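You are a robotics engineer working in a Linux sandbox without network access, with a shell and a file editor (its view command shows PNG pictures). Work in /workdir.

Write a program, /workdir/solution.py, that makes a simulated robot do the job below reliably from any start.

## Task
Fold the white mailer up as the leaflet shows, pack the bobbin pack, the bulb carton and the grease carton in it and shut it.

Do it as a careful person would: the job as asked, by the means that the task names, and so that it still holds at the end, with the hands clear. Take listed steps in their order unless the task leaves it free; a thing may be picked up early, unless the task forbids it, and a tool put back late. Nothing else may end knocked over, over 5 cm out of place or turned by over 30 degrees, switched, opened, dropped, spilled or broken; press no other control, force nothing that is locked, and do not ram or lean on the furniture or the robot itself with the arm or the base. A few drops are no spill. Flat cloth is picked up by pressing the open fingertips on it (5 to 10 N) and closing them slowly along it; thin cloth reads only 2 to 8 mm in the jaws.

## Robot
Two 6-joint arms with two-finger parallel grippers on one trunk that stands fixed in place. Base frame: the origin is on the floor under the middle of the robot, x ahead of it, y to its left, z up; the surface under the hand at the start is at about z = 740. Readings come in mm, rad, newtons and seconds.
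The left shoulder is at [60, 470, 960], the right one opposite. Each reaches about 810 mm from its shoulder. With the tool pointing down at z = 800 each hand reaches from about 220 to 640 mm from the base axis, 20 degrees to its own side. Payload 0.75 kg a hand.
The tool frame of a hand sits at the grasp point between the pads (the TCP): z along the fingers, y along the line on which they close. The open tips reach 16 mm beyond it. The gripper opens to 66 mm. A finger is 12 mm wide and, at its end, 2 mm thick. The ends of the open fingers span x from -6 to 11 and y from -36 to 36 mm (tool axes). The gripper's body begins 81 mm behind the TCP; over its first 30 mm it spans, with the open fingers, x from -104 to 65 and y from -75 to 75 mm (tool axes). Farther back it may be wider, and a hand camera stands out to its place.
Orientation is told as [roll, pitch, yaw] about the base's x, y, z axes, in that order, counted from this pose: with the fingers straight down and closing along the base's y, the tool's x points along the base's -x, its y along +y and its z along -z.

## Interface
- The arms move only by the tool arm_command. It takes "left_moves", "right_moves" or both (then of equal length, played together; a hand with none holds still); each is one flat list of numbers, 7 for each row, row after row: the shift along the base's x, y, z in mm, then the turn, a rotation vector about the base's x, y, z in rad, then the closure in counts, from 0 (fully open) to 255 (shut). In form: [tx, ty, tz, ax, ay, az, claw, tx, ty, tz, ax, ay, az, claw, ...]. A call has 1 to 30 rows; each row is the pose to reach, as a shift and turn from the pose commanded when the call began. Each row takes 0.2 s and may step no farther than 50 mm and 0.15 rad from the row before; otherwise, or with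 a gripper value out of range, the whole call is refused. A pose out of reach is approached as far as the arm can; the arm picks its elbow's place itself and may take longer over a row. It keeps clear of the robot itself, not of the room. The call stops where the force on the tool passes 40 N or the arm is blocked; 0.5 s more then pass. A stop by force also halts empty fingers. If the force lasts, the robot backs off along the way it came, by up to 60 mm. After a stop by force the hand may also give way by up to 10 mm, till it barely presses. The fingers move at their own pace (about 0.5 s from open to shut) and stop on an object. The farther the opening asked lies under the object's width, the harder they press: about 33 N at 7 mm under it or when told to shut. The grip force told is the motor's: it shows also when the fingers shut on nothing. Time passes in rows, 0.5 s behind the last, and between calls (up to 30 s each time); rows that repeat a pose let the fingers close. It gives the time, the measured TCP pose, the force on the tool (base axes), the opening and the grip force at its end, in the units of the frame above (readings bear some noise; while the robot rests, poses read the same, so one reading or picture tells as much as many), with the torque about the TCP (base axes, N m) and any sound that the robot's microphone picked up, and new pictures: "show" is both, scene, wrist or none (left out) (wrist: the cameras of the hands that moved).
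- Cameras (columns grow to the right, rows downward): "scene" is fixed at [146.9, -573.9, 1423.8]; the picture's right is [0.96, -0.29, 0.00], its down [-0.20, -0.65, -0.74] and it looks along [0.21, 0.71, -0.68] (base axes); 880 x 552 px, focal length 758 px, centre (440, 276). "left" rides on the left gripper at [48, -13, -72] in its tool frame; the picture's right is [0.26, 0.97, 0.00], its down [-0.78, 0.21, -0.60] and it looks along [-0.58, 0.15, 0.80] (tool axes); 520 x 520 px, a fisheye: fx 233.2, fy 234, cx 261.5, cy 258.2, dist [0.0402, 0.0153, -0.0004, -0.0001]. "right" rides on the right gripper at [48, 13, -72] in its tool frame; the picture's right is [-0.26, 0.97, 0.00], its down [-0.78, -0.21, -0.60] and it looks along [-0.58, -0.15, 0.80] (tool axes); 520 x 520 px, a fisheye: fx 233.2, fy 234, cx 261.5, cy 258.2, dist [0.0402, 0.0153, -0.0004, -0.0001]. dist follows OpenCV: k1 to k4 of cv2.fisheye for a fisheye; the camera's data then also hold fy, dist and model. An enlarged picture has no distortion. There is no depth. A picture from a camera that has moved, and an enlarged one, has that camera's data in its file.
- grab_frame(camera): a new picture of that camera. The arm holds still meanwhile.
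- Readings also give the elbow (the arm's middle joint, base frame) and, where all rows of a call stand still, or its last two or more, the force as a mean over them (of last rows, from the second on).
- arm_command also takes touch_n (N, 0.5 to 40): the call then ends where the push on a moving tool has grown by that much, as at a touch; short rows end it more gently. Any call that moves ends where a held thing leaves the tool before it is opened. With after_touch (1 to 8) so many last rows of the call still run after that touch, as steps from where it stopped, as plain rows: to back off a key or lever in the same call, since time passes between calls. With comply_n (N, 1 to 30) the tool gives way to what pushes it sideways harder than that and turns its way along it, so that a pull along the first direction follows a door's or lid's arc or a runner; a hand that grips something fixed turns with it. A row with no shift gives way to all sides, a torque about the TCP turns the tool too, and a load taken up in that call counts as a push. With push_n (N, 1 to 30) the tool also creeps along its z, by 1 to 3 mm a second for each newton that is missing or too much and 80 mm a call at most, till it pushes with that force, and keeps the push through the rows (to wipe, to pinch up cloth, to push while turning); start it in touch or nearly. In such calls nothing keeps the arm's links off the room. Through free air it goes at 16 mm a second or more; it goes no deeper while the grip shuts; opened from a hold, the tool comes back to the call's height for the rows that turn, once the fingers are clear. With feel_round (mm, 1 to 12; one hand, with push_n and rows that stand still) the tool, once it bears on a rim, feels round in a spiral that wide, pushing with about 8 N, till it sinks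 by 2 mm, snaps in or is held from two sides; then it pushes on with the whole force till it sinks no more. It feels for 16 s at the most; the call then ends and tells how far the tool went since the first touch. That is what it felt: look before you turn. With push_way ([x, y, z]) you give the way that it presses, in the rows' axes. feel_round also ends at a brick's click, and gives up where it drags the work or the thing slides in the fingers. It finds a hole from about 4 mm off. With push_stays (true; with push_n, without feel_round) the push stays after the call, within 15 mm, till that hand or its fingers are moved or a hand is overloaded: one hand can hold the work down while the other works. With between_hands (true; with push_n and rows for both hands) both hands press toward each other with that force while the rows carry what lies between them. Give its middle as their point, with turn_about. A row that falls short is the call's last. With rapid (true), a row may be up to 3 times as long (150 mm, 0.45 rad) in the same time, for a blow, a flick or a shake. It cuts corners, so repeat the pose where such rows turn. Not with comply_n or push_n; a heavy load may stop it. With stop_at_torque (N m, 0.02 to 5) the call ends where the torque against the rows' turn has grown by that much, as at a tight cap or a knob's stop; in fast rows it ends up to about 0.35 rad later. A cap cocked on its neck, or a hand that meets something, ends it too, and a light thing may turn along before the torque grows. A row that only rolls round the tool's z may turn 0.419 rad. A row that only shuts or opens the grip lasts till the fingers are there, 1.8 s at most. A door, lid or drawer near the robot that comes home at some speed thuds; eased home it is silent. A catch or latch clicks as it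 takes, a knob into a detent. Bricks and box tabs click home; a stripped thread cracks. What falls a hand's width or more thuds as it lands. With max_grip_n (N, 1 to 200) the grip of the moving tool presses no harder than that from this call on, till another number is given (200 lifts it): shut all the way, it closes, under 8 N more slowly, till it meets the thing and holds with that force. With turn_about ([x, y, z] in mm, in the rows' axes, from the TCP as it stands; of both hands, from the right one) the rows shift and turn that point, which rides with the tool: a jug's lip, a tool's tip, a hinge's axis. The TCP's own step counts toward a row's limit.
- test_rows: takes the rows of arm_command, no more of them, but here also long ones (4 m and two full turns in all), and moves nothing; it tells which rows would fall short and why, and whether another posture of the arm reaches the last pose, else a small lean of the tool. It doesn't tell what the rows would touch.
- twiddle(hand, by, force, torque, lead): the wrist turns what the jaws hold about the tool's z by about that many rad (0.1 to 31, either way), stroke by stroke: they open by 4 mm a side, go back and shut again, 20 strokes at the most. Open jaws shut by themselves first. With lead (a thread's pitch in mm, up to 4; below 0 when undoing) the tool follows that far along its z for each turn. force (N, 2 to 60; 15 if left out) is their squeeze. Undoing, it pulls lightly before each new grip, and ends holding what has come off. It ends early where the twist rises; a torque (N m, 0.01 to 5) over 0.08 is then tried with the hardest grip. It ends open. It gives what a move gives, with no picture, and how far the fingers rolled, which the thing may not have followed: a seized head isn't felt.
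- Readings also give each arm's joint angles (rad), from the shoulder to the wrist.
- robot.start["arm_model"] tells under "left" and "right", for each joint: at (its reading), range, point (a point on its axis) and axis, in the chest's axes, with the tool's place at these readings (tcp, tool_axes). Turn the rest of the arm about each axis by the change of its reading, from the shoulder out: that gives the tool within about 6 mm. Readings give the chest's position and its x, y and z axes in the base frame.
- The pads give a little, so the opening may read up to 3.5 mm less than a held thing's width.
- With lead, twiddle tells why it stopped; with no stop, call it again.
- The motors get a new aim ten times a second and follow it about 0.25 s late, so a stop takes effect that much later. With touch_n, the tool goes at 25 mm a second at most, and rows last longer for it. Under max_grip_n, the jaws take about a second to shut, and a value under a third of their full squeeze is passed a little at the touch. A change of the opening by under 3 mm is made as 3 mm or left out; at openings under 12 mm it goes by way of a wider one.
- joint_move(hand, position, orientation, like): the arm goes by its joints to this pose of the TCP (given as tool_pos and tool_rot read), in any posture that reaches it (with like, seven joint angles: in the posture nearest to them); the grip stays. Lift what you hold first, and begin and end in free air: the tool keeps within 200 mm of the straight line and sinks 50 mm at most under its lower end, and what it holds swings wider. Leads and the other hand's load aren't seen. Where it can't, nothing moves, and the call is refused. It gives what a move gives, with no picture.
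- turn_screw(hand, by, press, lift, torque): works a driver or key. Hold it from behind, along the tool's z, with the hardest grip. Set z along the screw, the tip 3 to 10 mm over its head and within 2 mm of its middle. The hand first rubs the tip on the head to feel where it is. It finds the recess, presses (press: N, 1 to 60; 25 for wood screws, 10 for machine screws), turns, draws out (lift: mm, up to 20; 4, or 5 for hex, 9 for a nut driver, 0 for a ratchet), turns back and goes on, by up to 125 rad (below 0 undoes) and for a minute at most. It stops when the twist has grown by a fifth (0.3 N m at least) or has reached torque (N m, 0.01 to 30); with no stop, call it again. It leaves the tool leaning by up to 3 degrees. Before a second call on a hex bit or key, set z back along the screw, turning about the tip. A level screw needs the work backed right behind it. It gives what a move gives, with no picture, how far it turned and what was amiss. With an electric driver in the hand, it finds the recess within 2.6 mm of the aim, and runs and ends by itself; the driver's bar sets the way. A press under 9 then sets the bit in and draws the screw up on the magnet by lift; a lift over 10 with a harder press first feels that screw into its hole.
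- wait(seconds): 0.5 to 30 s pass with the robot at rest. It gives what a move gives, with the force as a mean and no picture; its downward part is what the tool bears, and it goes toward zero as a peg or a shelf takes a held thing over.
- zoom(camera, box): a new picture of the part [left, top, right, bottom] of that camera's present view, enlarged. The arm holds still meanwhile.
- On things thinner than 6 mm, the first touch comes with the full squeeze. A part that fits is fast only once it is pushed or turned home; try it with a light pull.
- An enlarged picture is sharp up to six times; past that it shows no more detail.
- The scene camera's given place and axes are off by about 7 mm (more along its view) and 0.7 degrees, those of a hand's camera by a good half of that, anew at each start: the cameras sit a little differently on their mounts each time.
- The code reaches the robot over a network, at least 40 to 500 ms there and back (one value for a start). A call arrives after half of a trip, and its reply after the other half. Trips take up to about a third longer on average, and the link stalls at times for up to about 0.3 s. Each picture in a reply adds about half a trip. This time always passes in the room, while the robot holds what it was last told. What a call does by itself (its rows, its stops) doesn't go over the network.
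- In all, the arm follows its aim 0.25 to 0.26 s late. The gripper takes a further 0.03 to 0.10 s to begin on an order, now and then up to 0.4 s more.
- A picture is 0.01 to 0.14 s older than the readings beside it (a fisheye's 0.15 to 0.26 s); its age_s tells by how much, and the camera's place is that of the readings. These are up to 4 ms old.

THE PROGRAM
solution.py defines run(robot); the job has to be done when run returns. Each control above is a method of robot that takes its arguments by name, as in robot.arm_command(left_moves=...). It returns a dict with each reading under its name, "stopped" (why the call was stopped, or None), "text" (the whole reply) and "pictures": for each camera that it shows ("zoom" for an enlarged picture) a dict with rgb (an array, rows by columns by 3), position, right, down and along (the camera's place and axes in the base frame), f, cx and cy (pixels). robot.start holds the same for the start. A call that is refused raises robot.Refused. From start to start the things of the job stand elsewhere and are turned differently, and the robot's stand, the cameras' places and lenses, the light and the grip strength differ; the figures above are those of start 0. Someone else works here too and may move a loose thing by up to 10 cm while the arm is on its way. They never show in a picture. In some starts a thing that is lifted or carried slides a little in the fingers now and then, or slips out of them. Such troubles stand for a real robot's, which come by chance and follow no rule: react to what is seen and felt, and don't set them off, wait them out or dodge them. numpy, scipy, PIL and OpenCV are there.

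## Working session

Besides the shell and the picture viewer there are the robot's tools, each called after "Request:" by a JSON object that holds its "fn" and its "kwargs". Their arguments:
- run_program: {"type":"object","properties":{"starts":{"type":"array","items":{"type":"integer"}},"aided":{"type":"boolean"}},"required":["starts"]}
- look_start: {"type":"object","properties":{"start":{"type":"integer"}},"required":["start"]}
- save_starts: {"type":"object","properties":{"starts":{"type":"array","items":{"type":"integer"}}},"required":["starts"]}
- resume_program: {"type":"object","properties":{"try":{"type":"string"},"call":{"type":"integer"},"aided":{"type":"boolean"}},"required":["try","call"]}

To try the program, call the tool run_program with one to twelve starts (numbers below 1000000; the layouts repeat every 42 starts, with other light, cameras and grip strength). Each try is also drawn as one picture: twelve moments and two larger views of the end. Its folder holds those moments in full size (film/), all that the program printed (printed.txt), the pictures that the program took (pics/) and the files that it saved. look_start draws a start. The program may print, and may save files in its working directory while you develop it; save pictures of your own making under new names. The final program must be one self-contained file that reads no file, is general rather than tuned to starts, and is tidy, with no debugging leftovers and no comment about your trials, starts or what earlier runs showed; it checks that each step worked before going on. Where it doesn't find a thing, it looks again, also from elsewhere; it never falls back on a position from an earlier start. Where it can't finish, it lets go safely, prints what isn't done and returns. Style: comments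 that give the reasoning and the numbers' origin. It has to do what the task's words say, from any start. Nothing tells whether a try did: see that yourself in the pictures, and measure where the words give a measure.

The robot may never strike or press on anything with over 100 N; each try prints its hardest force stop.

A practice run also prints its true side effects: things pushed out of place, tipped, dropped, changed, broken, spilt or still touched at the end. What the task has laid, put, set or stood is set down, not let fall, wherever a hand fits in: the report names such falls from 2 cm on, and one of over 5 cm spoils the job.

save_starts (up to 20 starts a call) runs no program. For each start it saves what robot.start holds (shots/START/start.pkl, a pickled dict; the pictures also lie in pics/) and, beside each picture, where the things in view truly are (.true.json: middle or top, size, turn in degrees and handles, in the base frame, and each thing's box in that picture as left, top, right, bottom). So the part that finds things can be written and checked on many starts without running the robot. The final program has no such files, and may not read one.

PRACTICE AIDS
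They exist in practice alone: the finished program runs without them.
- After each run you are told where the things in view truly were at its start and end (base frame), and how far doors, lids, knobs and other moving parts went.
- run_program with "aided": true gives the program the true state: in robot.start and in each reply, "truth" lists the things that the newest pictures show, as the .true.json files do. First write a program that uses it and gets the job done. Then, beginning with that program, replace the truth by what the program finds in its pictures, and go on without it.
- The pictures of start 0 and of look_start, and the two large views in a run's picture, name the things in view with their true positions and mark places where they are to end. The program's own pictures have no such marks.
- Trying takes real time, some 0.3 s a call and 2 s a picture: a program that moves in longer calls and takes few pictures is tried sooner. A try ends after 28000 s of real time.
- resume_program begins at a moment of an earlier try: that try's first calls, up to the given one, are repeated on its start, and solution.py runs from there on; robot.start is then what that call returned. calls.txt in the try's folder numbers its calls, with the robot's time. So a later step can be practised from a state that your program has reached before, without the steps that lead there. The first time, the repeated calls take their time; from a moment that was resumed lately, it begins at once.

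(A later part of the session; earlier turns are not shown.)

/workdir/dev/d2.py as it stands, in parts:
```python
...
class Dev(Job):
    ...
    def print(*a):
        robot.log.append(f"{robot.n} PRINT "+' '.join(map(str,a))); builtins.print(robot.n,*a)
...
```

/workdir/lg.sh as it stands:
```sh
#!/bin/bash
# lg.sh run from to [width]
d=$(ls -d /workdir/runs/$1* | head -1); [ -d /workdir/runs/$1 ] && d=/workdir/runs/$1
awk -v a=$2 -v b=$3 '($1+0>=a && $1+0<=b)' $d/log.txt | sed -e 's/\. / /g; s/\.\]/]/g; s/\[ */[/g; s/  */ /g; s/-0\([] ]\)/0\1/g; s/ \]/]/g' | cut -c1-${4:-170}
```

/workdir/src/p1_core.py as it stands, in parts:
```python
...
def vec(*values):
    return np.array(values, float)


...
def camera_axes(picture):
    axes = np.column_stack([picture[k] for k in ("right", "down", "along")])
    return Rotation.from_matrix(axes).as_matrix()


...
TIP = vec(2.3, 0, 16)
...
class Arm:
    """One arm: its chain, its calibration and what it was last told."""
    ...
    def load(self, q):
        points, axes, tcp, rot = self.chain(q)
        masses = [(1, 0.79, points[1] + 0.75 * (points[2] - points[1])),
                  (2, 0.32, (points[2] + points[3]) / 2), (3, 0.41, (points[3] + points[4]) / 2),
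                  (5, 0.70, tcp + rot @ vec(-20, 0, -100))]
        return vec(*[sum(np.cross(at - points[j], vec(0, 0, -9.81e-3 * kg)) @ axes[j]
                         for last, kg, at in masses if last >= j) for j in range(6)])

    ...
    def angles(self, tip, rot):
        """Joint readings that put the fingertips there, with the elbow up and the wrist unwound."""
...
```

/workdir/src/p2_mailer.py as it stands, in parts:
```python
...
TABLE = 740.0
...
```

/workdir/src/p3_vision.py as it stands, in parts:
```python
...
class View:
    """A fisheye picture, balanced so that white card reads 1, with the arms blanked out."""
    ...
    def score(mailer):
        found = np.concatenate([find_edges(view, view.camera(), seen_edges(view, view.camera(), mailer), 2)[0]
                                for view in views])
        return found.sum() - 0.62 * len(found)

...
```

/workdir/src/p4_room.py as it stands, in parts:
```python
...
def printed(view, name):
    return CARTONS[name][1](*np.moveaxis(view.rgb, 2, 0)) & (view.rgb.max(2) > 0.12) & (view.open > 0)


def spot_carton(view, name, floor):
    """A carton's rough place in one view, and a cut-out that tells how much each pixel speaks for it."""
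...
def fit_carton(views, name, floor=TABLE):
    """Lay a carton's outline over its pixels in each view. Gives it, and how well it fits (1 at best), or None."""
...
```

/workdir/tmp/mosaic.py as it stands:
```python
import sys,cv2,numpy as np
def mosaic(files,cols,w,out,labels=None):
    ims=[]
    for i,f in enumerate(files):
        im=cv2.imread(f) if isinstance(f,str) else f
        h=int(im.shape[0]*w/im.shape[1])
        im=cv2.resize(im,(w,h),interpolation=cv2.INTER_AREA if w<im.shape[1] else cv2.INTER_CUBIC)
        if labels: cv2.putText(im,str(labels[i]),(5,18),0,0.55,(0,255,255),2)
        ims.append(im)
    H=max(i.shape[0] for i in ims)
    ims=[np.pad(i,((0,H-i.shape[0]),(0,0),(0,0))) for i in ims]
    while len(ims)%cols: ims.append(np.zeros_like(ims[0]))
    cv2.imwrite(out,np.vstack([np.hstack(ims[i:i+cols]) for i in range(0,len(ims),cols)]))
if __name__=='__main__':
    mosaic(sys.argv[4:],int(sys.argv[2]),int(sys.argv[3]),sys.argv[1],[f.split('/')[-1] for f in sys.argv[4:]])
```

```bash
cd /workdir && cat src/p3_vision.py; cat dev/d2.py
```

```text
# ---------------------------------------------------------------- seeing

class View:
    """A fisheye picture, balanced so that white card reads 1, with the arms blanked out."""

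    def __init__(self, picture, arm, arms):
        self.picture, self.arm, self.q = picture, arm, arm.q.copy()
        rgb = cv2.GaussianBlur(picture["rgb"].astype(np.float32), (0, 0), 0.7)
        unclipped = rgb[rgb.max(2) < 250]
        self.white = np.median(unclipped[unclipped[:, 2] >= np.percentile(unclipped[:, 2], 97)], axis=0)
        # A camera's tint stays while its exposure wanders; once it is known, no card need be in the picture.
        self.rgb = rgb / (self.white if arm.white is None else arm.white * max(self.white[2] / arm.white[2], 0.88))
        red, green, blue = np.moveaxis(self.rgb, 2, 0)
        # Shading hides the card's edges in brightness, but not in colour: table and cut edges are tan.
        self.tan, self.green = red - blue, green.copy()
        self.hue = self.tan / (red + blue + 0.02)      # card 0 to 0.05, table 0.13 to 0.2
        self.tone = np.dstack([np.log(green + 0.05), 1.3 * np.log((red + 0.05) / (blue + 0.05))])
        self.open = np.zeros(red.shape, np.uint8)
        cv2.circle(self.open, (260, 260), 258, 1, -1)
        place, axes = self.camera()
        for other in arms:
            pieces = hand_pieces(*other.pose(), other.width)
            if other is arm:
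                pieces = pieces[:-len(BLOCKS)]
            else:
                pieces += [BALL + point for point in other.links(other.q)]
            for piece in pieces:
                piece = piece[(piece - place) @ axes[:, 2] > 5]
                if len(piece):
                    cv2.fillConvexPoly(self.open, cv2.convexHull(self.project(piece).astype(np.int32)), 0)
        self.open = cv2.erode(self.open, np.ones((7, 7), np.uint8), borderValue=0)
        white = (self.hue < 0.07) & (green > 0.35)
        self.kind = (white * 1.0 - (self.hue > 0.1)).astype(np.float32) * self.open    # card 1, table -1

    def camera(self):
        return self.arm.camera(self.q)

    def project(self, points, camera=None):
        place, axes = self.camera() if camera is None else camera
        p, local = self.picture, (points - place) @ axes
        radius = np.hypot(local[..., 0], local[..., 1]) + 1e-9
        angle = np.arctan2(radius, local[..., 2])
        scale = angle * np.polyval([*p["dist"][::-1], 1], angle ** 2) / radius
        return np.stack([p["cx"] + p["f"] * scale * local[..., 0], p["cy"] + p["fy"] * scale * local[..., 1]], -1)

    def on_plane(self, pixel, height):
        """The point at that height which a pixel shows."""
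        p, (place, axes) = self.picture, self.camera()
        flat = (pixel - (p["cx"], p["cy"])) / (p["f"], p["fy"])
        angle = radius = np.linalg.norm(flat) + 1e-9
        for _ in range(6):
            angle = radius / np.polyval([*p["dist"][::-1], 1], angle ** 2)
        ray = axes @ (*flat * np.sin(angle) / radius, np.cos(angle))
        return place + ray * (height - place[2]) / min(ray[2], -0.01)


def sample(image, pixels):
    """Values at a 2-D array of pixel places; nothing beyond the border."""
    return cv2.remap(image, pixels.astype(np.float32), None, cv2.INTER_LINEAR)


def dot(a, b):
    return (a * b).sum(-1)


# Edge points: their panels, their places, the way across them away from the card, how wide the cut card's tan flutes
# look beyond them, whether they are the whole mailer's silhouette, and whether they lie on the table.
Edges = namedtuple("Edges", "panel point across band alone lying")


def seen_edges(view, camera, mailer, everywhere=False):
    """The mailer's edges that should show in a view."""
    rots, shifts = mailer.frames()
    own = rots[EDGE_PANEL]
    points = np.einsum("nij,nj->ni", own, EDGE_POINT) + shifts[EDGE_PANEL]
    out, face = np.einsum("nij,nj->ni", own, EDGE_OUT), own[:, :, 2]
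    lying = (face[:, 2] > 0.95) & (points[:, 2] < TABLE + 10)
    ray = camera[0] - points
    far = np.linalg.norm(ray, axis=1)
    ray /= far[:, None]
    face = face * np.sign(dot(face, ray))[:, None]
    facing = dot(out, ray)
    across = np.cross(ray, np.cross(face, out))
    across *= (np.sign(dot(across, out - face * (facing > 0)[:, None])) / np.linalg.norm(across, axis=1))[:, None]
    points = points + face * np.where(EDGE_CUT | (facing < 0), CARD / 2, -CARD / 2)[:, None]
    band = np.where(EDGE_CUT, -CARD * dot(face, across), 0).clip(0)
    eye = np.einsum("kj,kji->ki", camera[0] - shifts, rots)[:, None]
    number = np.arange(len(NAMES))[:, None]

    def behind(step):
        """How far behind the edge the first other panel is met when looking `step` mm past it."""
        rays = (points + step * across - camera[0]) @ rots
        t = (CARD / 2 - eye[..., 2]) / (rays[..., 2] + 1e-9)
        on = panel_at(eye[..., :2] + t[..., None] * rays[..., :2]) == number
        return (np.where(on & (t > 0) & (number != EDGE_PANEL), t, np.inf).min(0) - 1) * far

    beyond = behind(3.5)
    flutes = (band * view.picture["f"] / far > 1.2) & (behind(2) > 0)
    shown = (beyond > np.where(EDGE_CUT & ~lying, 10, 1000)) | flutes
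    shown &= (behind(-2) > 0) & ((dot(face, ray) > 0.15) | (facing > 0))
    shown &= everywhere or sample(view.open, view.project(points, camera)[None])[0] > 0
    return Edges(*(column[shown] for column in (EDGE_PANEL, points, across, band, np.isinf(beyond), lying)))


def find_edges(view, camera, edges, reach):
    """Seek the edges within `reach` pixels: which are found, how far off in mm, and pixels per mm."""
    if not len(edges.point):
        return np.zeros(0, bool), np.zeros(0), np.zeros(0)
    pixels = view.project(edges.point, camera)
    way = view.project(edges.point + edges.across, camera) - pixels
    scale = np.linalg.norm(way, axis=1)
    way = (way / scale[:, None])[:, None]
    steps = np.arange(-reach - 1, reach + 1.01, 0.5)
    lines = pixels[:, None] + steps[None, :, None] * way

    def change(image, places):
        return sample(image, places + way) - sample(image, places - way)

    def contrast(places):
        along = 1.5 * way[..., ::-1] * (1, -1)
        return np.linalg.norm(sum(change(view.tone, places + k * along) for k in (-1, 0, 1)), axis=2) / 3

    # Lying card is white and ends in tan, or in the dark beyond the table. Raised card takes on the table's colour, so there any step will do,
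    # and best one on each side of the flutes.
    steep = [np.log1p(contrast(lines + shift) / 0.05) for shift in (0, (edges.band * scale)[:, None, None] * way)]
    ending = np.maximum(change(view.tan, lines) / 0.025, -change(view.green, lines) / 0.14)
    rise = np.where(edges.lying[:, None], ending, (steep[0] + steep[1]) / 1.2)
    peak = (rise > 1) & (~edges.lying[:, None] | (sample(view.kind, lines - 2.5 * way) > 0.3))
    peak[:, 2:-2] &= rise[:, 2:-2] >= np.maximum(rise[:, 1:-3], rise[:, 3:-1])
    best = 2 + (np.minimum(rise, 2.4) * peak * np.exp(-(steps / reach) ** 2))[:, 2:-2].argmax(1)
    rows = np.arange(len(best))
    a, b, c = rise[rows, best - 1], rise[rows, best], rise[rows, best + 1]
    shift = steps[best] + 0.5 * np.clip(0.5 * (a - c) / np.minimum(a - 2 * b + c, -1e-6), -1, 1)
    return peak[rows, best], shift / scale, scale


Fit = namedtuple("Fit", "mailer hits tries doubt matches")


def fit_mailer(views, guess, loose=(), wobble=0.3, reaches=(14, 10, 7, 5, 3, 2, 2)):
    """Lay the model's edges on the pictures' by moving it, bending its creases and letting the cameras give a little.

    `loose` tells by how many degrees creases may be off (2 if unnamed), `wobble` the same of the cameras.
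    The result counts, by panel, the edge points found and sought; `doubt` is the spread left in each figure.
    """
    spread = np.r_[30, 30, 15, [dict(loose).get(name, 2) for name in HINGES],
                   np.tile([4 * wobble] * 3 + [wobble] * 3, len(views))]
    state, degree = np.zeros(len(spread)), np.radians(1)
    for reach in reaches:
        mailer = guess.nudged(state)
        rots, shifts = mailer.frames()
        creases = np.array([rot @ (*PANELS[n][1], CARD / 2) + s for n, rot, s in zip(NAMES, rots, shifts)][1:])
        axes = np.array([rot @ np.cross(PANELS[n][2], Z) for n, rot in zip(HINGES, rots[1:])])
        rows, misses, matches, hits, tries = [], [], [], np.zeros(len(NAMES)), np.zeros(len(NAMES))
        for k, view in enumerate(views):
            first = 3 + len(HINGES) + 6 * k
            place, frame = view.camera()
            camera = place + state[first:first + 3], turn(state[first + 3:first + 6] * degree) @ frame
            edges = panels, points, across, *_ = seen_edges(view, camera, mailer)
            found, shift, scale = find_edges(view, camera, edges, reach)
            row = np.zeros((len(points), len(spread)))
            row[:, :2], row[:, 2] = across[:, :2], np.cross(points - mailer.origin, across)[:, 2] * degree
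            row[:, 3:3 + len(HINGES)] = (dot(np.cross(points[:, None] - creases, across[:, None]), axes)
                                         * degree * CARRIES[panels])
            row[:, first:first + 6] = -np.c_[across, np.cross(points - camera[0], across) * degree]
            rows.append((row * scale[:, None])[found])
            misses.append((shift * scale)[found])
            good = found & (np.abs(shift * scale) < 1.2)
            np.add.at(tries, panels, 1)
            np.add.at(hits, panels[good], 1)
            pixels, beyond = (view.project((points + across * (shift + d)[:, None])[good], camera) for d in (0, 1))
            matches.append((view, mailer.local(points[good]), pixels, (beyond - pixels) / scale[good, None]))
        rows, misses, step = np.vstack(rows), np.concatenate(misses), np.zeros(len(spread))
        for _ in range(5):
            # Neighbouring points err together, so a point counts as good to 1.5 pixels at best.
            weights = 1 / (1 + ((misses - rows @ step) / (reach / 3)) ** 2) ** 2 / max(1.5, reach / 2) ** 2
            normal = rows.T @ (rows * weights[:, None]) + np.diag(spread ** -2.0)
            step = np.linalg.solve(normal, rows.T @ (weights * misses) - state / spread ** 2)
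        state += step
    mailer = guess.nudged(state)
    doubt = np.sqrt(np.diag(np.linalg.inv(normal)))
    return Fit(mailer, hits, tries, dict(zip(["x", "y", "yaw"] + HINGES, doubt)), matches)


def merit(fit):
    return fit.hits.sum() - 0.4 * fit.tries.sum()


def convincing(fit):
    """A right fit finds over half of its edge points, a wrong one a third at most."""
    return fit.hits.sum() > max(20, 0.45 * fit.tries.sum())


def follow(views, guess, loose=()):
    """Fit the mailer; a loose crease is also tried at all angles, since a fold may have failed altogether."""
    def score(mailer):
        found = np.concatenate([find_edges(view, view.camera(), seen_edges(view, view.camera(), mailer), 2)[0]
                                for view in views])
        return found.sum() - 0.62 * len(found)

    def share(fit, name):
        """Of the edge points that turn with a crease, the part that was found."""
        carried = CARRIES[:, HINGES.index(name)]
        return fit.hits[carried].sum() / max(fit.tries[carried].sum(), 8)

    fit = fit_mailer(views, guess, loose)
    if fit.hits.sum() < 0.7 * fit.tries.sum():       # it may have slid farther than the search for edges reaches
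        other = locate(views, guess.at(fit.mailer.site), 24, 12, loose=loose)
        if merit(other) > merit(fit) + 10:
            fit = other
    for name in (name for name, spread in dict(loose).items() if spread > 4 and share(fit, name) < 0.85):
        best = max((fit.mailer.bent({name: angle}) for angle in range(-12, 112, 3)), key=score)
        if abs(best.folds[name] - fit.mailer.folds[name]) > 6:
            other = fit_mailer(views, best, loose)
            if score(other.mailer) > score(fit.mailer) + 3 and share(other, name) > max(0.55, share(fit, name) + 0.1):
                fit = other
    return fit


def likely_sites(views, guess, shift, twist, count=4):
    """The sites, within `shift` mm and `twist` degrees of the guess, where the mailer's silhouette fits best."""
    steps = np.arange(-shift, shift + 1, 12)
    grid = np.stack(np.meshgrid(steps, steps, 0), -1).reshape(-1, 1, 3)
    yaws = np.arange(-twist, twist + 1, 6)
    scores = np.zeros((len(yaws), len(grid)))
    for view in views:
        camera, kind = view.camera(), cv2.GaussianBlur(view.kind, (0, 0), 2.5)
        for k, yaw in enumerate(yaws):
            edges = seen_edges(view, camera, guess.at(guess.site + (0, 0, yaw)), everywhere=True)
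            points, across = edges.point[edges.alone][::4], 9 * edges.across[edges.alone][::4]
            inner, outer = (sample(kind, view.project(grid + points + way, camera)) for way in (-across, across))
            scores[k] += np.minimum(inner, -outer).clip(-0.3, 1).sum(1)
    sites = []
    for k in np.argsort(-scores.ravel())[:300]:
        site = guess.site + (*grid[k % len(grid), 0, :2], yaws[k // len(grid)])
        if all(np.abs(site - other).max() > 13 for other in sites):
            sites.append(site)
    return sites[:count]


def locate(views, guess, shift, twist, **options):
    """The best fit among the guess and the likely sites around it."""
    sites = [guess.site] + likely_sites(views, guess, shift, twist)
    return max((fit_mailer(views, guess.at(site), **options) for site in sites), key=merit)


def calibrate(arms, sittings):
    """Fit both arms' joint offsets and camera mounts to pictures of the flat blank.

    Each sitting is a mailer and the matches of the pictures taken while it lay still; the mailers are corrected too.
    The spreads are those that the robot's description gives for the readings and the cameras.
    """
    spread = np.tile(np.r_[np.radians([2, 1.5, 1.5, 4, 4, 4]), 3, 3, 7, np.radians([0.4] * 3)], 2)

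    def misses(v):
        out = [v[:24] / spread]
        for site, (_, matches) in zip(v[24:].reshape(-1, 3), sittings):
            mailer = Mailer(*site)
            for view, points, pixels, across in matches:
                own = v[12 * HANDS.index(view.arm.name):][:12]
                seen = view.project(mailer.world(points), view.arm.camera(view.q, own[:6], own[6:]))
                out.append(dot(seen - pixels, across) * 0.3)
        return np.concatenate(out)

    first = np.concatenate([np.r_[arms[n].offsets, arms[n].mount] for n in HANDS] + [m.site for m, _ in sittings])
    fit = least_squares(misses, first, x_scale=np.r_[spread, np.tile([3, 3, 1], len(sittings))], ftol=1e-4)
    return Mailer(*fit.x[-3:]), np.sqrt(np.mean(fit.fun[24:] ** 2)) / 0.3, fit.x[:24].reshape(2, 12)


import pickle, os, time, sys
np.set_printoptions(precision=1, suppress=True, linewidth=160)
TN={'front':'front wall','back':'back wall','lid':'lid','flap':'tuck flap'}
for _s,_w in((-1,'left'),(1,'right')):
    for _k,_n in (('front ear','front ear'),('back ear','back ear'),('outer','outer wall'),('top','wall top'),('inner','inner wall'),('wing','lid wing')): TN[_k,_s]=_w+' '+_n
def sh(k): return k if isinstance(k,str) else ''.join(w[0] for w in k[0].split())+'LR'[k[1]>0]
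class Counted:
    def __init__(s,robot,n): s.r,s.n,s.truth,s.log=robot,n,{},[]; s.note(robot.start)
    def note(s,r):
        for t in r.get('truth') or []:
            o=s.truth.get(t['name']); s.truth[t['name']]=t
            if o and (t['name'] in CARTONS or t['name'] in('white mailer','mailer leaflet')) and hasattr(s,'job'):
                d=vec(*t['centre'])-o['centre']; fr=sys._getframe(1); names=[]
                while fr: names.append(fr.f_code.co_name); fr=fr.f_back
                if np.linalg.norm(d)>14 and not({'drag','carry'}&set(names) and 'mailer' in t['name']) and not({'put','haul'}&set(names) and t['name'] in CARTONS): s.log.append(f"{s.n} JUMP {t['name']} {d} to {t['centre']}")
    def __getattr__(s,k):
        if k=='job': raise AttributeError(k)
        f=getattr(s.r,k)
        if k in('start','Refused'): return f
        def g(**kw):
            s.n+=1; r=f(**kw); s.note(r)
            if r.get('stopped') or r.get('heard') or 'out of reach' in r['text']: s.log.append(f"{s.n} ! {(r.get('stopped') or '')[:90]} {r.get('heard') or ''} {'reach' if 'out of reach' in r['text'] else ''}")
            if k=='arm_command':
                fr=sys._getframe(1)
                while fr.f_back and fr.f_code.co_name in('move','go','settle','fly','travel','sweep','bear','<listcomp>'): fr=fr.f_back
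                J=s.job; hs=[h for h in HANDS if h+'_moves' in kw]; [a.read(r) for a in J.arms.values()]; m=s.truth.get('white mailer')
                s.log.append(f"{s.n} {fr.f_code.co_name} "+' '.join(f"{h[0]}{J.at(h) if J.box else ''} g{J.arms[h].width:.0f} F{np.round(J.arms[h].force@(J.box.rot if J.box else np.eye(3)))}" for h in hs)+(f" {np.round(J.tsite()-J.box.site)} t{m['tilt']} "+J.tf()+J.tc() if m and J.box else ''))
            return r
        return g
class Dev(Job):
    TRUTH=True; gauge_=None
    def tfolds(s): return {k:s.robot.truth['white mailer '+n]['now'] for k,n in TN.items() if 'white mailer '+n in s.robot.truth}
    def tf(s): return ' '.join(f'{sh(k)}{v:.0f}' for k,v in s.tfolds().items() if abs(v)>1.5)
    def tc(s):
        m=s.robot.truth['white mailer']; M=Mailer(*m['centre'][:2],m['yaw']); o=''; last=s.__dict__.setdefault('lastc',{})
        for n,t in s.robot.truth.items():
            if any(n.endswith(c) for c in CARTONS):
                p=M.local(vec(*t['centre']))
                if abs(p[0])<80 and abs(p[1])<60 and p[2]<40 and len(s.locked)==2 and np.abs(p-last.get(n,0)).max()>2.5: last[n]=p; o+=f" {n.split()[-2][:3].upper()}:{p[0]:.0f}:{p[1]:.0f}:{p[2]:.0f}"
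        return o
    def tsite(s):
        t=s.robot.truth['white mailer']; site=vec(*t['centre'][:2],t['yaw'])
        if s.gauge_ is not None:
            a,b=Mailer(*s.gauge_[0]),Mailer(*s.gauge_[1]); site=vec(*b.world(a.local(vec(*site[:2],TABLE)))[:2],site[2]+b.site[2]-a.site[2])
        site[2]+=360*np.round((s.box.site[2]-site[2])/360); return site
    def portray(s,*a):
        super().portray(*a)
        if 'white mailer' in s.robot.truth: s.gauge_=None; s.gauge_=(s.tsite(),s.box.site); print('  cal',s.box.site,s.box.site-s.gauge_[0],round(s.blur,2),[len(m) for _,m in s.sittings])
    def find_cartons(s,names,views=()):
        super().find_cartons(names,views)
        for n in names:
            t=[v for k,v in s.robot.truth.items() if n in k]; c=s.cartons[n]
            if t: s.robot.log.append(f"{s.robot.n} FIND {n} {vec(c.x,c.y,c.yaw)} err {vec(c.x,c.y)-t[0]['centre'][:2]} local {s.box.local(vec(*t[0]['centre']))}")
    def review(s,loose): return s.watched(super().review,(loose,),{},'review')
    def see(s,*hands,**k): return s.watched(super().see,hands,k,sys._getframe(1).f_code.co_name)
    def watched(s,f,a,k,tag):
        guess=s.box; n0=s.robot.n; look=s.rig.look; V=[]
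        def rec(h):
            v=look(h); V.append((h,v.picture,{n:(a.q.copy(),a.width) for n,a in s.arms.items()})); return v
        s.rig.look=rec
        try: return f(*a,**k)
        finally:
            del s.rig.look
            if 'white mailer' in s.robot.truth:
                T=s.tfolds(); ts=s.tsite()
                s.dump.append(dict(tag=tag,n=n0,V=V,cal={h:(a.offsets,a.mount,a.white) for h,a in s.arms.items()},guess=(guess.site,guess.folds),k=k,true=(ts,T)))
                s.robot.log.append(f"{n0} SEE {tag} err {s.box.site-ts} "+' '.join(f'{sh(n)}{s.box.folds[n]:.0f}/{v:.0f}' for n,v in T.items() if abs(s.box.folds[n]-v)>4))
                if s.TRUTH: s.box=Mailer(*ts,{**guess.folds,**T})
def stages(robot,first=0,last=99,resume=None,truth=False,extra=None):
    J=Dev.__new__(Dev)
    if resume:
        d=pickle.load(open(resume,'rb')); robot=Counted(robot,d.pop('n')); robot.truth={**d.pop('truth'),**robot.truth}; J.rig=Rig.__new__(Rig); J.rig.robot=J.robot=robot; J.rig.reply=robot.start; J.rig.clicks=0; J.arms=J.rig.arms={}; J.locked=[]; J.sure={}; J.laid_out=True; J.pinch=J.load=None
        for n,v in d.pop('arms').items(): J.arms[n]=Arm.__new__(Arm); J.arms[n].white={'left':vec(230,236,230),'right':vec(240,234,221)}[n]; J.arms[n].__dict__.update(v)
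        b=d.pop('box'); J.box=Mailer(*b[0],b[1]); J.table=Table.__new__(Table); J.table.__dict__.update(d.pop('table')); J.cartons={n:Carton(*c) for n,c in d.pop('cartons').items()}; st=d.pop('start'); J.sittings=[(J.box,[])]; J.__dict__.update(d)
    else: robot=Counted(robot,0); J.__init__(robot); st=robot.start
    robot.job=J; J.dump=[]; J.TRUTH=truth; st={k:v for k,v in st.items()}; out=[]
    global print
    import builtins
    def print(*a):
        robot.log.append(f"{robot.n} PRINT "+' '.join(map(str,a))); builtins.print(robot.n,*a)
    try:
        if extra: extra(J)
        for k,(name,step,creases) in list(enumerate(J.steps()))[first:last]:
            robot.log.append(f'{robot.n} == {k} {name}')
            J.insist(*step,loose=creases)
            d={k:v for k,v in J.__dict__.items() if k not in('rig','robot','arms','box','table','cartons','sittings','dump','TRUTH','fit')}
            pickle.dump(dict(d,n=robot.n,truth=robot.truth,start=st,arms={n:dict(a.__dict__) for n,a in J.arms.items()},box=(J.box.site,J.box.folds),table=J.table.__dict__,cartons={n:tuple(c) for n,c in J.cartons.items()}),open(f'{k+1}.pkl','wb'))
            out.append(f'{k+1}:{robot.n}')
        if last>16:
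            for hand in HANDS: J.withdraw(hand)
    except Unfinished as e: print('UNFINISHED',e)
    finally:
        print(' '.join(out),J.tf())
        pickle.dump((st,J.dump),open('sees.pkl','wb')); open('log.txt','w').write('\n'.join(robot.log))
```

```bash
cd /workdir && d=runs/097_start20; ls $d/pics/*.png | sed -n 105,114p
```

```text
runs/097_start20/pics/1218_right.png
runs/097_start20/pics/1222_right.png
runs/097_start20/pics/1225_left.png
runs/097_start20/pics/1226_right.png
runs/097_start20/pics/1229_left.png
runs/097_start20/pics/122_right.png
runs/097_start20/pics/1230_right.png
runs/097_start20/pics/1235_right.png
runs/097_start20/pics/1239_right.png
runs/097_start20/pics/1242_left.png
```

```bash
cd /workdir && d=runs/097_start20; ls $d/pics/*.png | sed 's/.*\///' | sort -n | sed -n 104,114p
```

```text
549_right.png
551_right.png
563_right.png
565_right.png
570_right.png
573_left.png
574_right.png
577_left.png
578_right.png
583_right.png
587_right.png
```

View /workdir/runs/097_start20/pics/570_right.png

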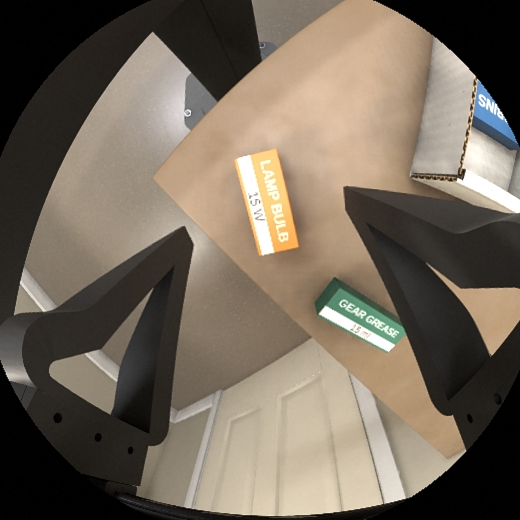

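```bash
cd /workdir && cat > tmp/t50.py <<'E'
from lib2 import *
from PIL import Image
def view_of(run,f,pkl='2.pkl',width=66):
    d=f'/workdir/runs/{run}/'; P2=pickle.load(open(d+pkl,'rb')); st=P2['start']; h=f.split('_')[-1]
    a=Arm(h,st); p=json.load(open(d+'pics/'+f+'.json')); p['rgb']=np.array(Image.open(d+'pics/'+f+'.png').convert('RGB')); p['position']=vec(*p['position'])
    rot=camera_axes(p)@a.lens[1].T; tcp=p['position']-rot@a.lens[0]; a.q=a.angles(tcp+rot@TIP,rot); a.width=width
    a.offsets,a.mount,a.white=(P2['arms'][h][k] for k in('offsets','mount','white'))
    return View(p,a,[a])
if __name__=='__main__':
    v=view_of('097_start20','570_right'); print(v.white,v.arm.white)
    print(v.picture['rgb'][160,270],v.picture['rgb'][240,290],v.picture['rgb'][100,330],v.picture['rgb'][200,245])
    np.set_printoptions(precision=2)
    print(v.rgb[160,270],v.rgb[240,290],v.rgb[100,330])
    print(printed(v,'bulb carton').sum(),fit_carton([v],'bulb carton'))
    s=spot_carton(v,'bulb carton',TABLE)
    im=v.picture['rgb'][:,:,::-1].copy(); im[printed(v,'bulb carton')]=(255,0,255); cv2.imwrite('tmp/m.png',im)
E
python3 tmp/t50.py
```

```text
[219.1 209.4 195.8] [240.9 235.7 226. ]
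[255 241 183] [254 179  87] [221 191 161] [246 199 132]
[1.19 1.13 0.88] [1.19 0.86 0.44] [1.04 0.92 0.81]
517 (Carton(name='bulb carton', x=np.float64(314.06531970522707), y=np.float64(-130.9813498245837), yaw=np.float64(60.75779516873713), size=array([26., 62., 26.]), floor=740.0), np.float64(0.3738313586484042))
```

```bash
cd /workdir && ./lg.sh 097_start30 215 256 w
```

```text
cut: invalid byte/character position ‘w’
Try 'cut --help' for more information.
```

```bash
cd /workdir && cat lg.sh lf.sh; cat > tmp/t51.py <<'E'
from t50 import *
v=view_of('097_start20','570_right')
s=spot_carton(v,'bulb carton',TABLE)
im=v.picture['rgb'][:,:,::-1].copy(); a=im[130:280,200:340].copy(); im[printed(v,'bulb carton')]=(255,0,255); b=im[130:280,200:340]
sc=np.zeros((520,520)); sc[s.corner[1]:s.corner[1]+s.score.shape[0],s.corner[0]:s.corner[0]+s.score.shape[1]]=s.score
c=np.dstack([((sc[130:280,200:340]+1)*127).astype('u1')]*3)
cv2.imwrite('tmp/m.png',cv2.resize(np.hstack([a,b,c]),None,fx=3,fy=3,interpolation=0))
for p in [(160,270),(240,290),(152,262),(200,290),(245,280),(220,292)]: print(p,v.picture['rgb'][p],np.round(v.rgb[p],2).tolist())
E
python3 tmp/t51.py; ./lg.sh 097_start30 215 256 170
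```

```text
#!/bin/bash
# lg.sh run from to [width]
d=$(ls -d /workdir/runs/$1* | head -1); [ -d /workdir/runs/$1 ] && d=/workdir/runs/$1
awk -v a=$2 -v b=$3 '($1+0>=a && $1+0<=b)' $d/log.txt | sed -e 's/\. / /g; s/\.\]/]/g; s/\[ */[/g; s/  */ /g; s/-0\([] ]\)/0\1/g; s/ \]/]/g' | cut -c1-${4:-170}
#!/bin/bash
# like lg.sh, without the finished side walls
./lg.sh $1 $2 $3 300 | sed -E -e 's/ (fe|be|o|t|i)[LR][0-9]+(\/[0-9]+)?//g; s/ front(89|90|91)//; s/ back(90|91) / /; s/ t0 / /' | cut -c1-${4:-160}
(160, 270) [255 241 183] [1.190000057220459, 1.1299999952316284, 0.8799999952316284]
(240, 290) [254 179  87] [1.190000057220459, 0.8600000143051147, 0.4399999976158142]
(152, 262) [251 204 137] [1.149999976158142, 0.9599999785423279, 0.6800000071525574]
(200, 290) [139 106  82] [0.6700000166893005, 0.5199999809265137, 0.4099999964237213]
(245, 280) [254 178  86] [1.2000000476837158, 0.8600000143051147, 0.4399999976158142]
(220, 292) [240 174 103] [1.0700000524520874, 0.7900000214576721, 0.4699999988079071]
215 unhold r[44 -16 24.8] g0 F[-7 7 -6] [-14 0 7] t0 back38 lid3 wL52
216 start_back_wall l[-142.3 10.4 146.6] g55 F[6 4 -2] [-14 0 7] t0 back38 wL52
217 start_back_wall l[-190.3 19.8 150.3] g64 F[4 7 -1] [-14 0 7] t0 back38 wL52
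217 SEE start_back_wall err [0.2 -0.7 -0.5] 
219 == 3 the front wall
220 drag r[123.9 -0.7 55.3] g66 F[-7 7 -4] [0 1 0] t0 back38 wL52
220 SEE drag err [0.5 -1.4 -0.5] 
222 hold r[124.8 -0.8 13.8] g66 F[3 -5 3] [-1 1 0] t0 back38 wL52
223 hold r[122.9 2.5 5.1] g66 F[-3 1 16] [-1 2 0] t0 back38 wL52
224 hold r[123.3 2.3 4.8] g66 F[0 -2 15] [-1 2 0] t0 back38 wL52
225 hold r[123.1 2.4 4.7] g66 F[0 2 19] [-1 2 0] t0 back38 wL52
226 drag r[124.7 57.6 4.7] g66 F[1 -10 18] [80 16 -13] t0 back37 wL52
227 drag r[129.7 65 4.9] g66 F[-3 -10 17] [89 12 -13] t0 back37 wL52
228 drag r[134.2 68.9 4.7] g66 F[-4 -7 16] [94 9 -13] t0 back37 wL52
229 drag r[121.5 3.7 4.6] g66 F[5 -3 20] [-2 5 1] t0 back37 wL52
230 unhold r[121.8 3.3 53.7] g66 F[0 1 -5] [-2 4 1] t0 back37 wL52
230 SEE drag err [0.3 -1.5 0.2] 
232 front_wall r[188.3 -0.6 69.4] g66 F[-7 8 -4] [0 2 0] t0 back37 wL52
233 nip_front_wall l[-49.8 -81.6 90.5] g64 F[-5 -6 1] [0 2 0] t0 back37 wL52
234 nip_front_wall l[25 -78.2 59.8] g64 F[-9 -6 2] [0 2 0] t0 back37 wL52
234 SEE nip_front_wall err [-0.7 -1.3 0.3] 
237 hold l[24 -78.8 13.9] g64 F[2 2 3] [1 1 0] t0 back37 wL52
238 hold l[23.9 -77.4 1.3] g64 F[5 4 15] [1 1 0] t0 back37 wL52
239 nip_front_wall l[23.4 -77.1 1.6] g61 F[-2 -3 15] [0 1 0] t0 back37 wL52
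240 nip_front_wall l[23.5 -74.1 19.2] g52 F[-7 -10 16] [0 1 0] t0 front40 back37 wL52
241 nip_front_wall l[23.6 -74.4 20] g50 F[-8 -13 18] [0 1 0] t0 front42 back37 wL52
242 nip_front_wall l[23.1 -73 20.5] g53 F[3 2 2] [2 2 1] t0 front17 back37 wL52
243 JUMP white mailer [-7 3 69] to [396.0, 127.0, 810.0]
243 nip_front_wall l[22.3 -87.2 45.3] g66 F[7 7 -4] [-5 5 2] t27 front17 back37 wL52 oR-6 tR-3 iR-3
243 SEE nip_front_wall err [5.3 -4.3 -1.7] front22/17 oR-1/-6 tR1/-3
245 PRINT Trying again: the mailer does not look as it should.
246 get_clear l[22.4 -88.4 45.6] g66 F[0 2 -4] [-5 4 2] t26 front17 back37 wL52 oR-6 tR-3 iR-2
247 JUMP white mailer [17 7 -39] to [413.0, 133.0, 770.0]
247 get_clear l[24.3 -90 105.1] g66 F[-1 0 -6] [12 11 5] t31 front17 back32 wL52
248 get_clear r[190.5 0.5 73.5] g66 F[-5 7 -5] [12 11 5] t31 front17 back32 wL52
249 get_clear r[223 1.6 123.8] g66 F[-6 7 -4] [12 11 5] t31 front17 back32 wL52
250 lookout l[-132.4 -98.6 303.3] g3 F[-1 -2 -6] [12 11 5] t31 front17 back32 wL52
251 lookout l[-138.7 -97.5 311.6] g0 F[-1 -1 -5] [12 11 5] t31 front17 back32 wL52
252 lookout r[221.6 -81.8 300.8] g4 F[0 0 -4] [12 11 5] t31 front17 back32 wL52
253 lookout r[223.1 -89.2 308] g0 F[0 0 -4] [12 11 5] t31 front17 back32 wL52
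256 lookout r[342.2 -87.1 309.6] g0 F[-7 3 3] [12 11 5] t31 front17 back32 wL52
249 SEE review err [-11.6 -11.4 -4.7] front22/17 back37/32
```

View /workdir/tmp/m.png

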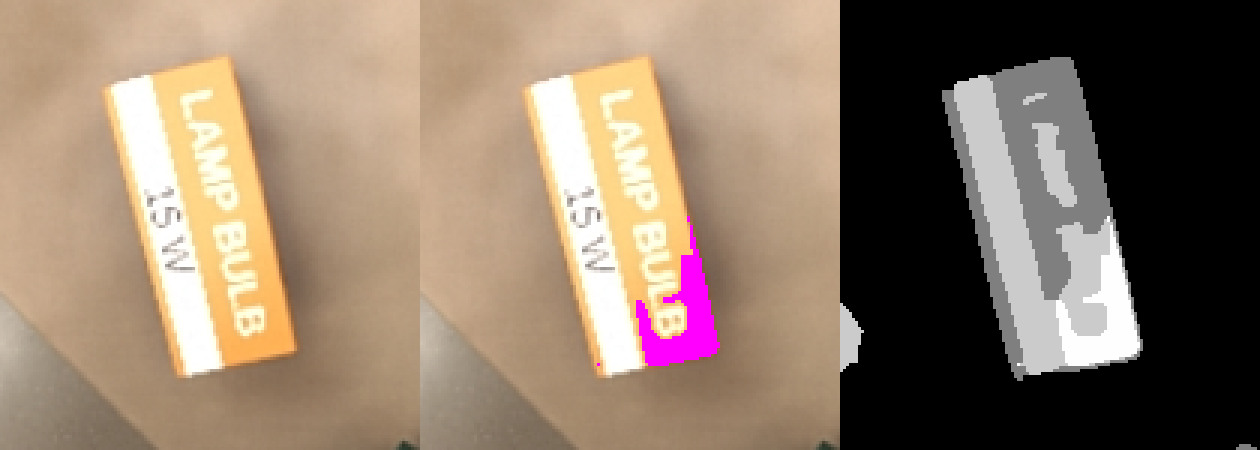

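```bash
cd /workdir && d=runs/097_start30; ls $d/pics/*.png | sed 's/.*\///' | sort -n | sed -n '52,72p' | tr '\n' ' '; sed -n 238,248p $d/calls.txt | cut -c1-200; cat tmp/mosaic.py
```

```text
220_right.png 242_left.png 243_right.png 259_left.png 260_right.png 262_right.png 272_right.png 276_left.png 277_right.png 286_left.png 287_right.png 297_left.png 298_right.png 301_left.png 302_right.png 305_left.png 306_right.png 309_left.png 310_right.png 314_left.png 315_right.png 238 739.4 s arm_command
239 740.9 s arm_command
240 747.8 s arm_command
241 749.1 s arm_command
242 751.5 s arm_command
243 758.5 s arm_command
244 758.6 s grab_frame
245 759.0 s grab_frame
246 762.2 s arm_command
247 764.2 s arm_command
248 765.8 s arm_command
import sys,cv2,numpy as np
def mosaic(files,cols,w,out,labels=None):
    ims=[]
    for i,f in enumerate(files):
        im=cv2.imread(f) if isinstance(f,str) else f
        h=int(im.shape[0]*w/im.shape[1])
        im=cv2.resize(im,(w,h),interpolation=cv2.INTER_AREA if w<im.shape[1] else cv2.INTER_CUBIC)
        if labels: cv2.putText(im,str(labels[i]),(5,18),0,0.55,(0,255,255),2)
        ims.append(im)
    H=max(i.shape[0] for i in ims)
    ims=[np.pad(i,((0,H-i.shape[0]),(0,0),(0,0))) for i in ims]
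    while len(ims)%cols: ims.append(np.zeros_like(ims[0]))
    cv2.imwrite(out,np.vstack([np.hstack(ims[i:i+cols]) for i in range(0,len(ims),cols)]))
if __name__=='__main__':
    mosaic(sys.argv[4:],int(sys.argv[2]),int(sys.argv[3]),sys.argv[1],[f.split('/')[-1] for f in sys.argv[4:]])
```

```bash
cd /workdir && d=runs/097_start30/pics; python3 tmp/mosaic.py tmp/m.png 2 600 $d/276_left.png $d/277_right.png $d/286_left.png $d/287_right.png; ls runs/097_start30/film
```

```text
00_0s.png
01_40s.png
02_70s.png
03_116s.png
04_164s.png
05_213s.png
06_277s.png
07_351s.png
08_444s.png
09_593s.png
10_739s.png
11_875s.png
```

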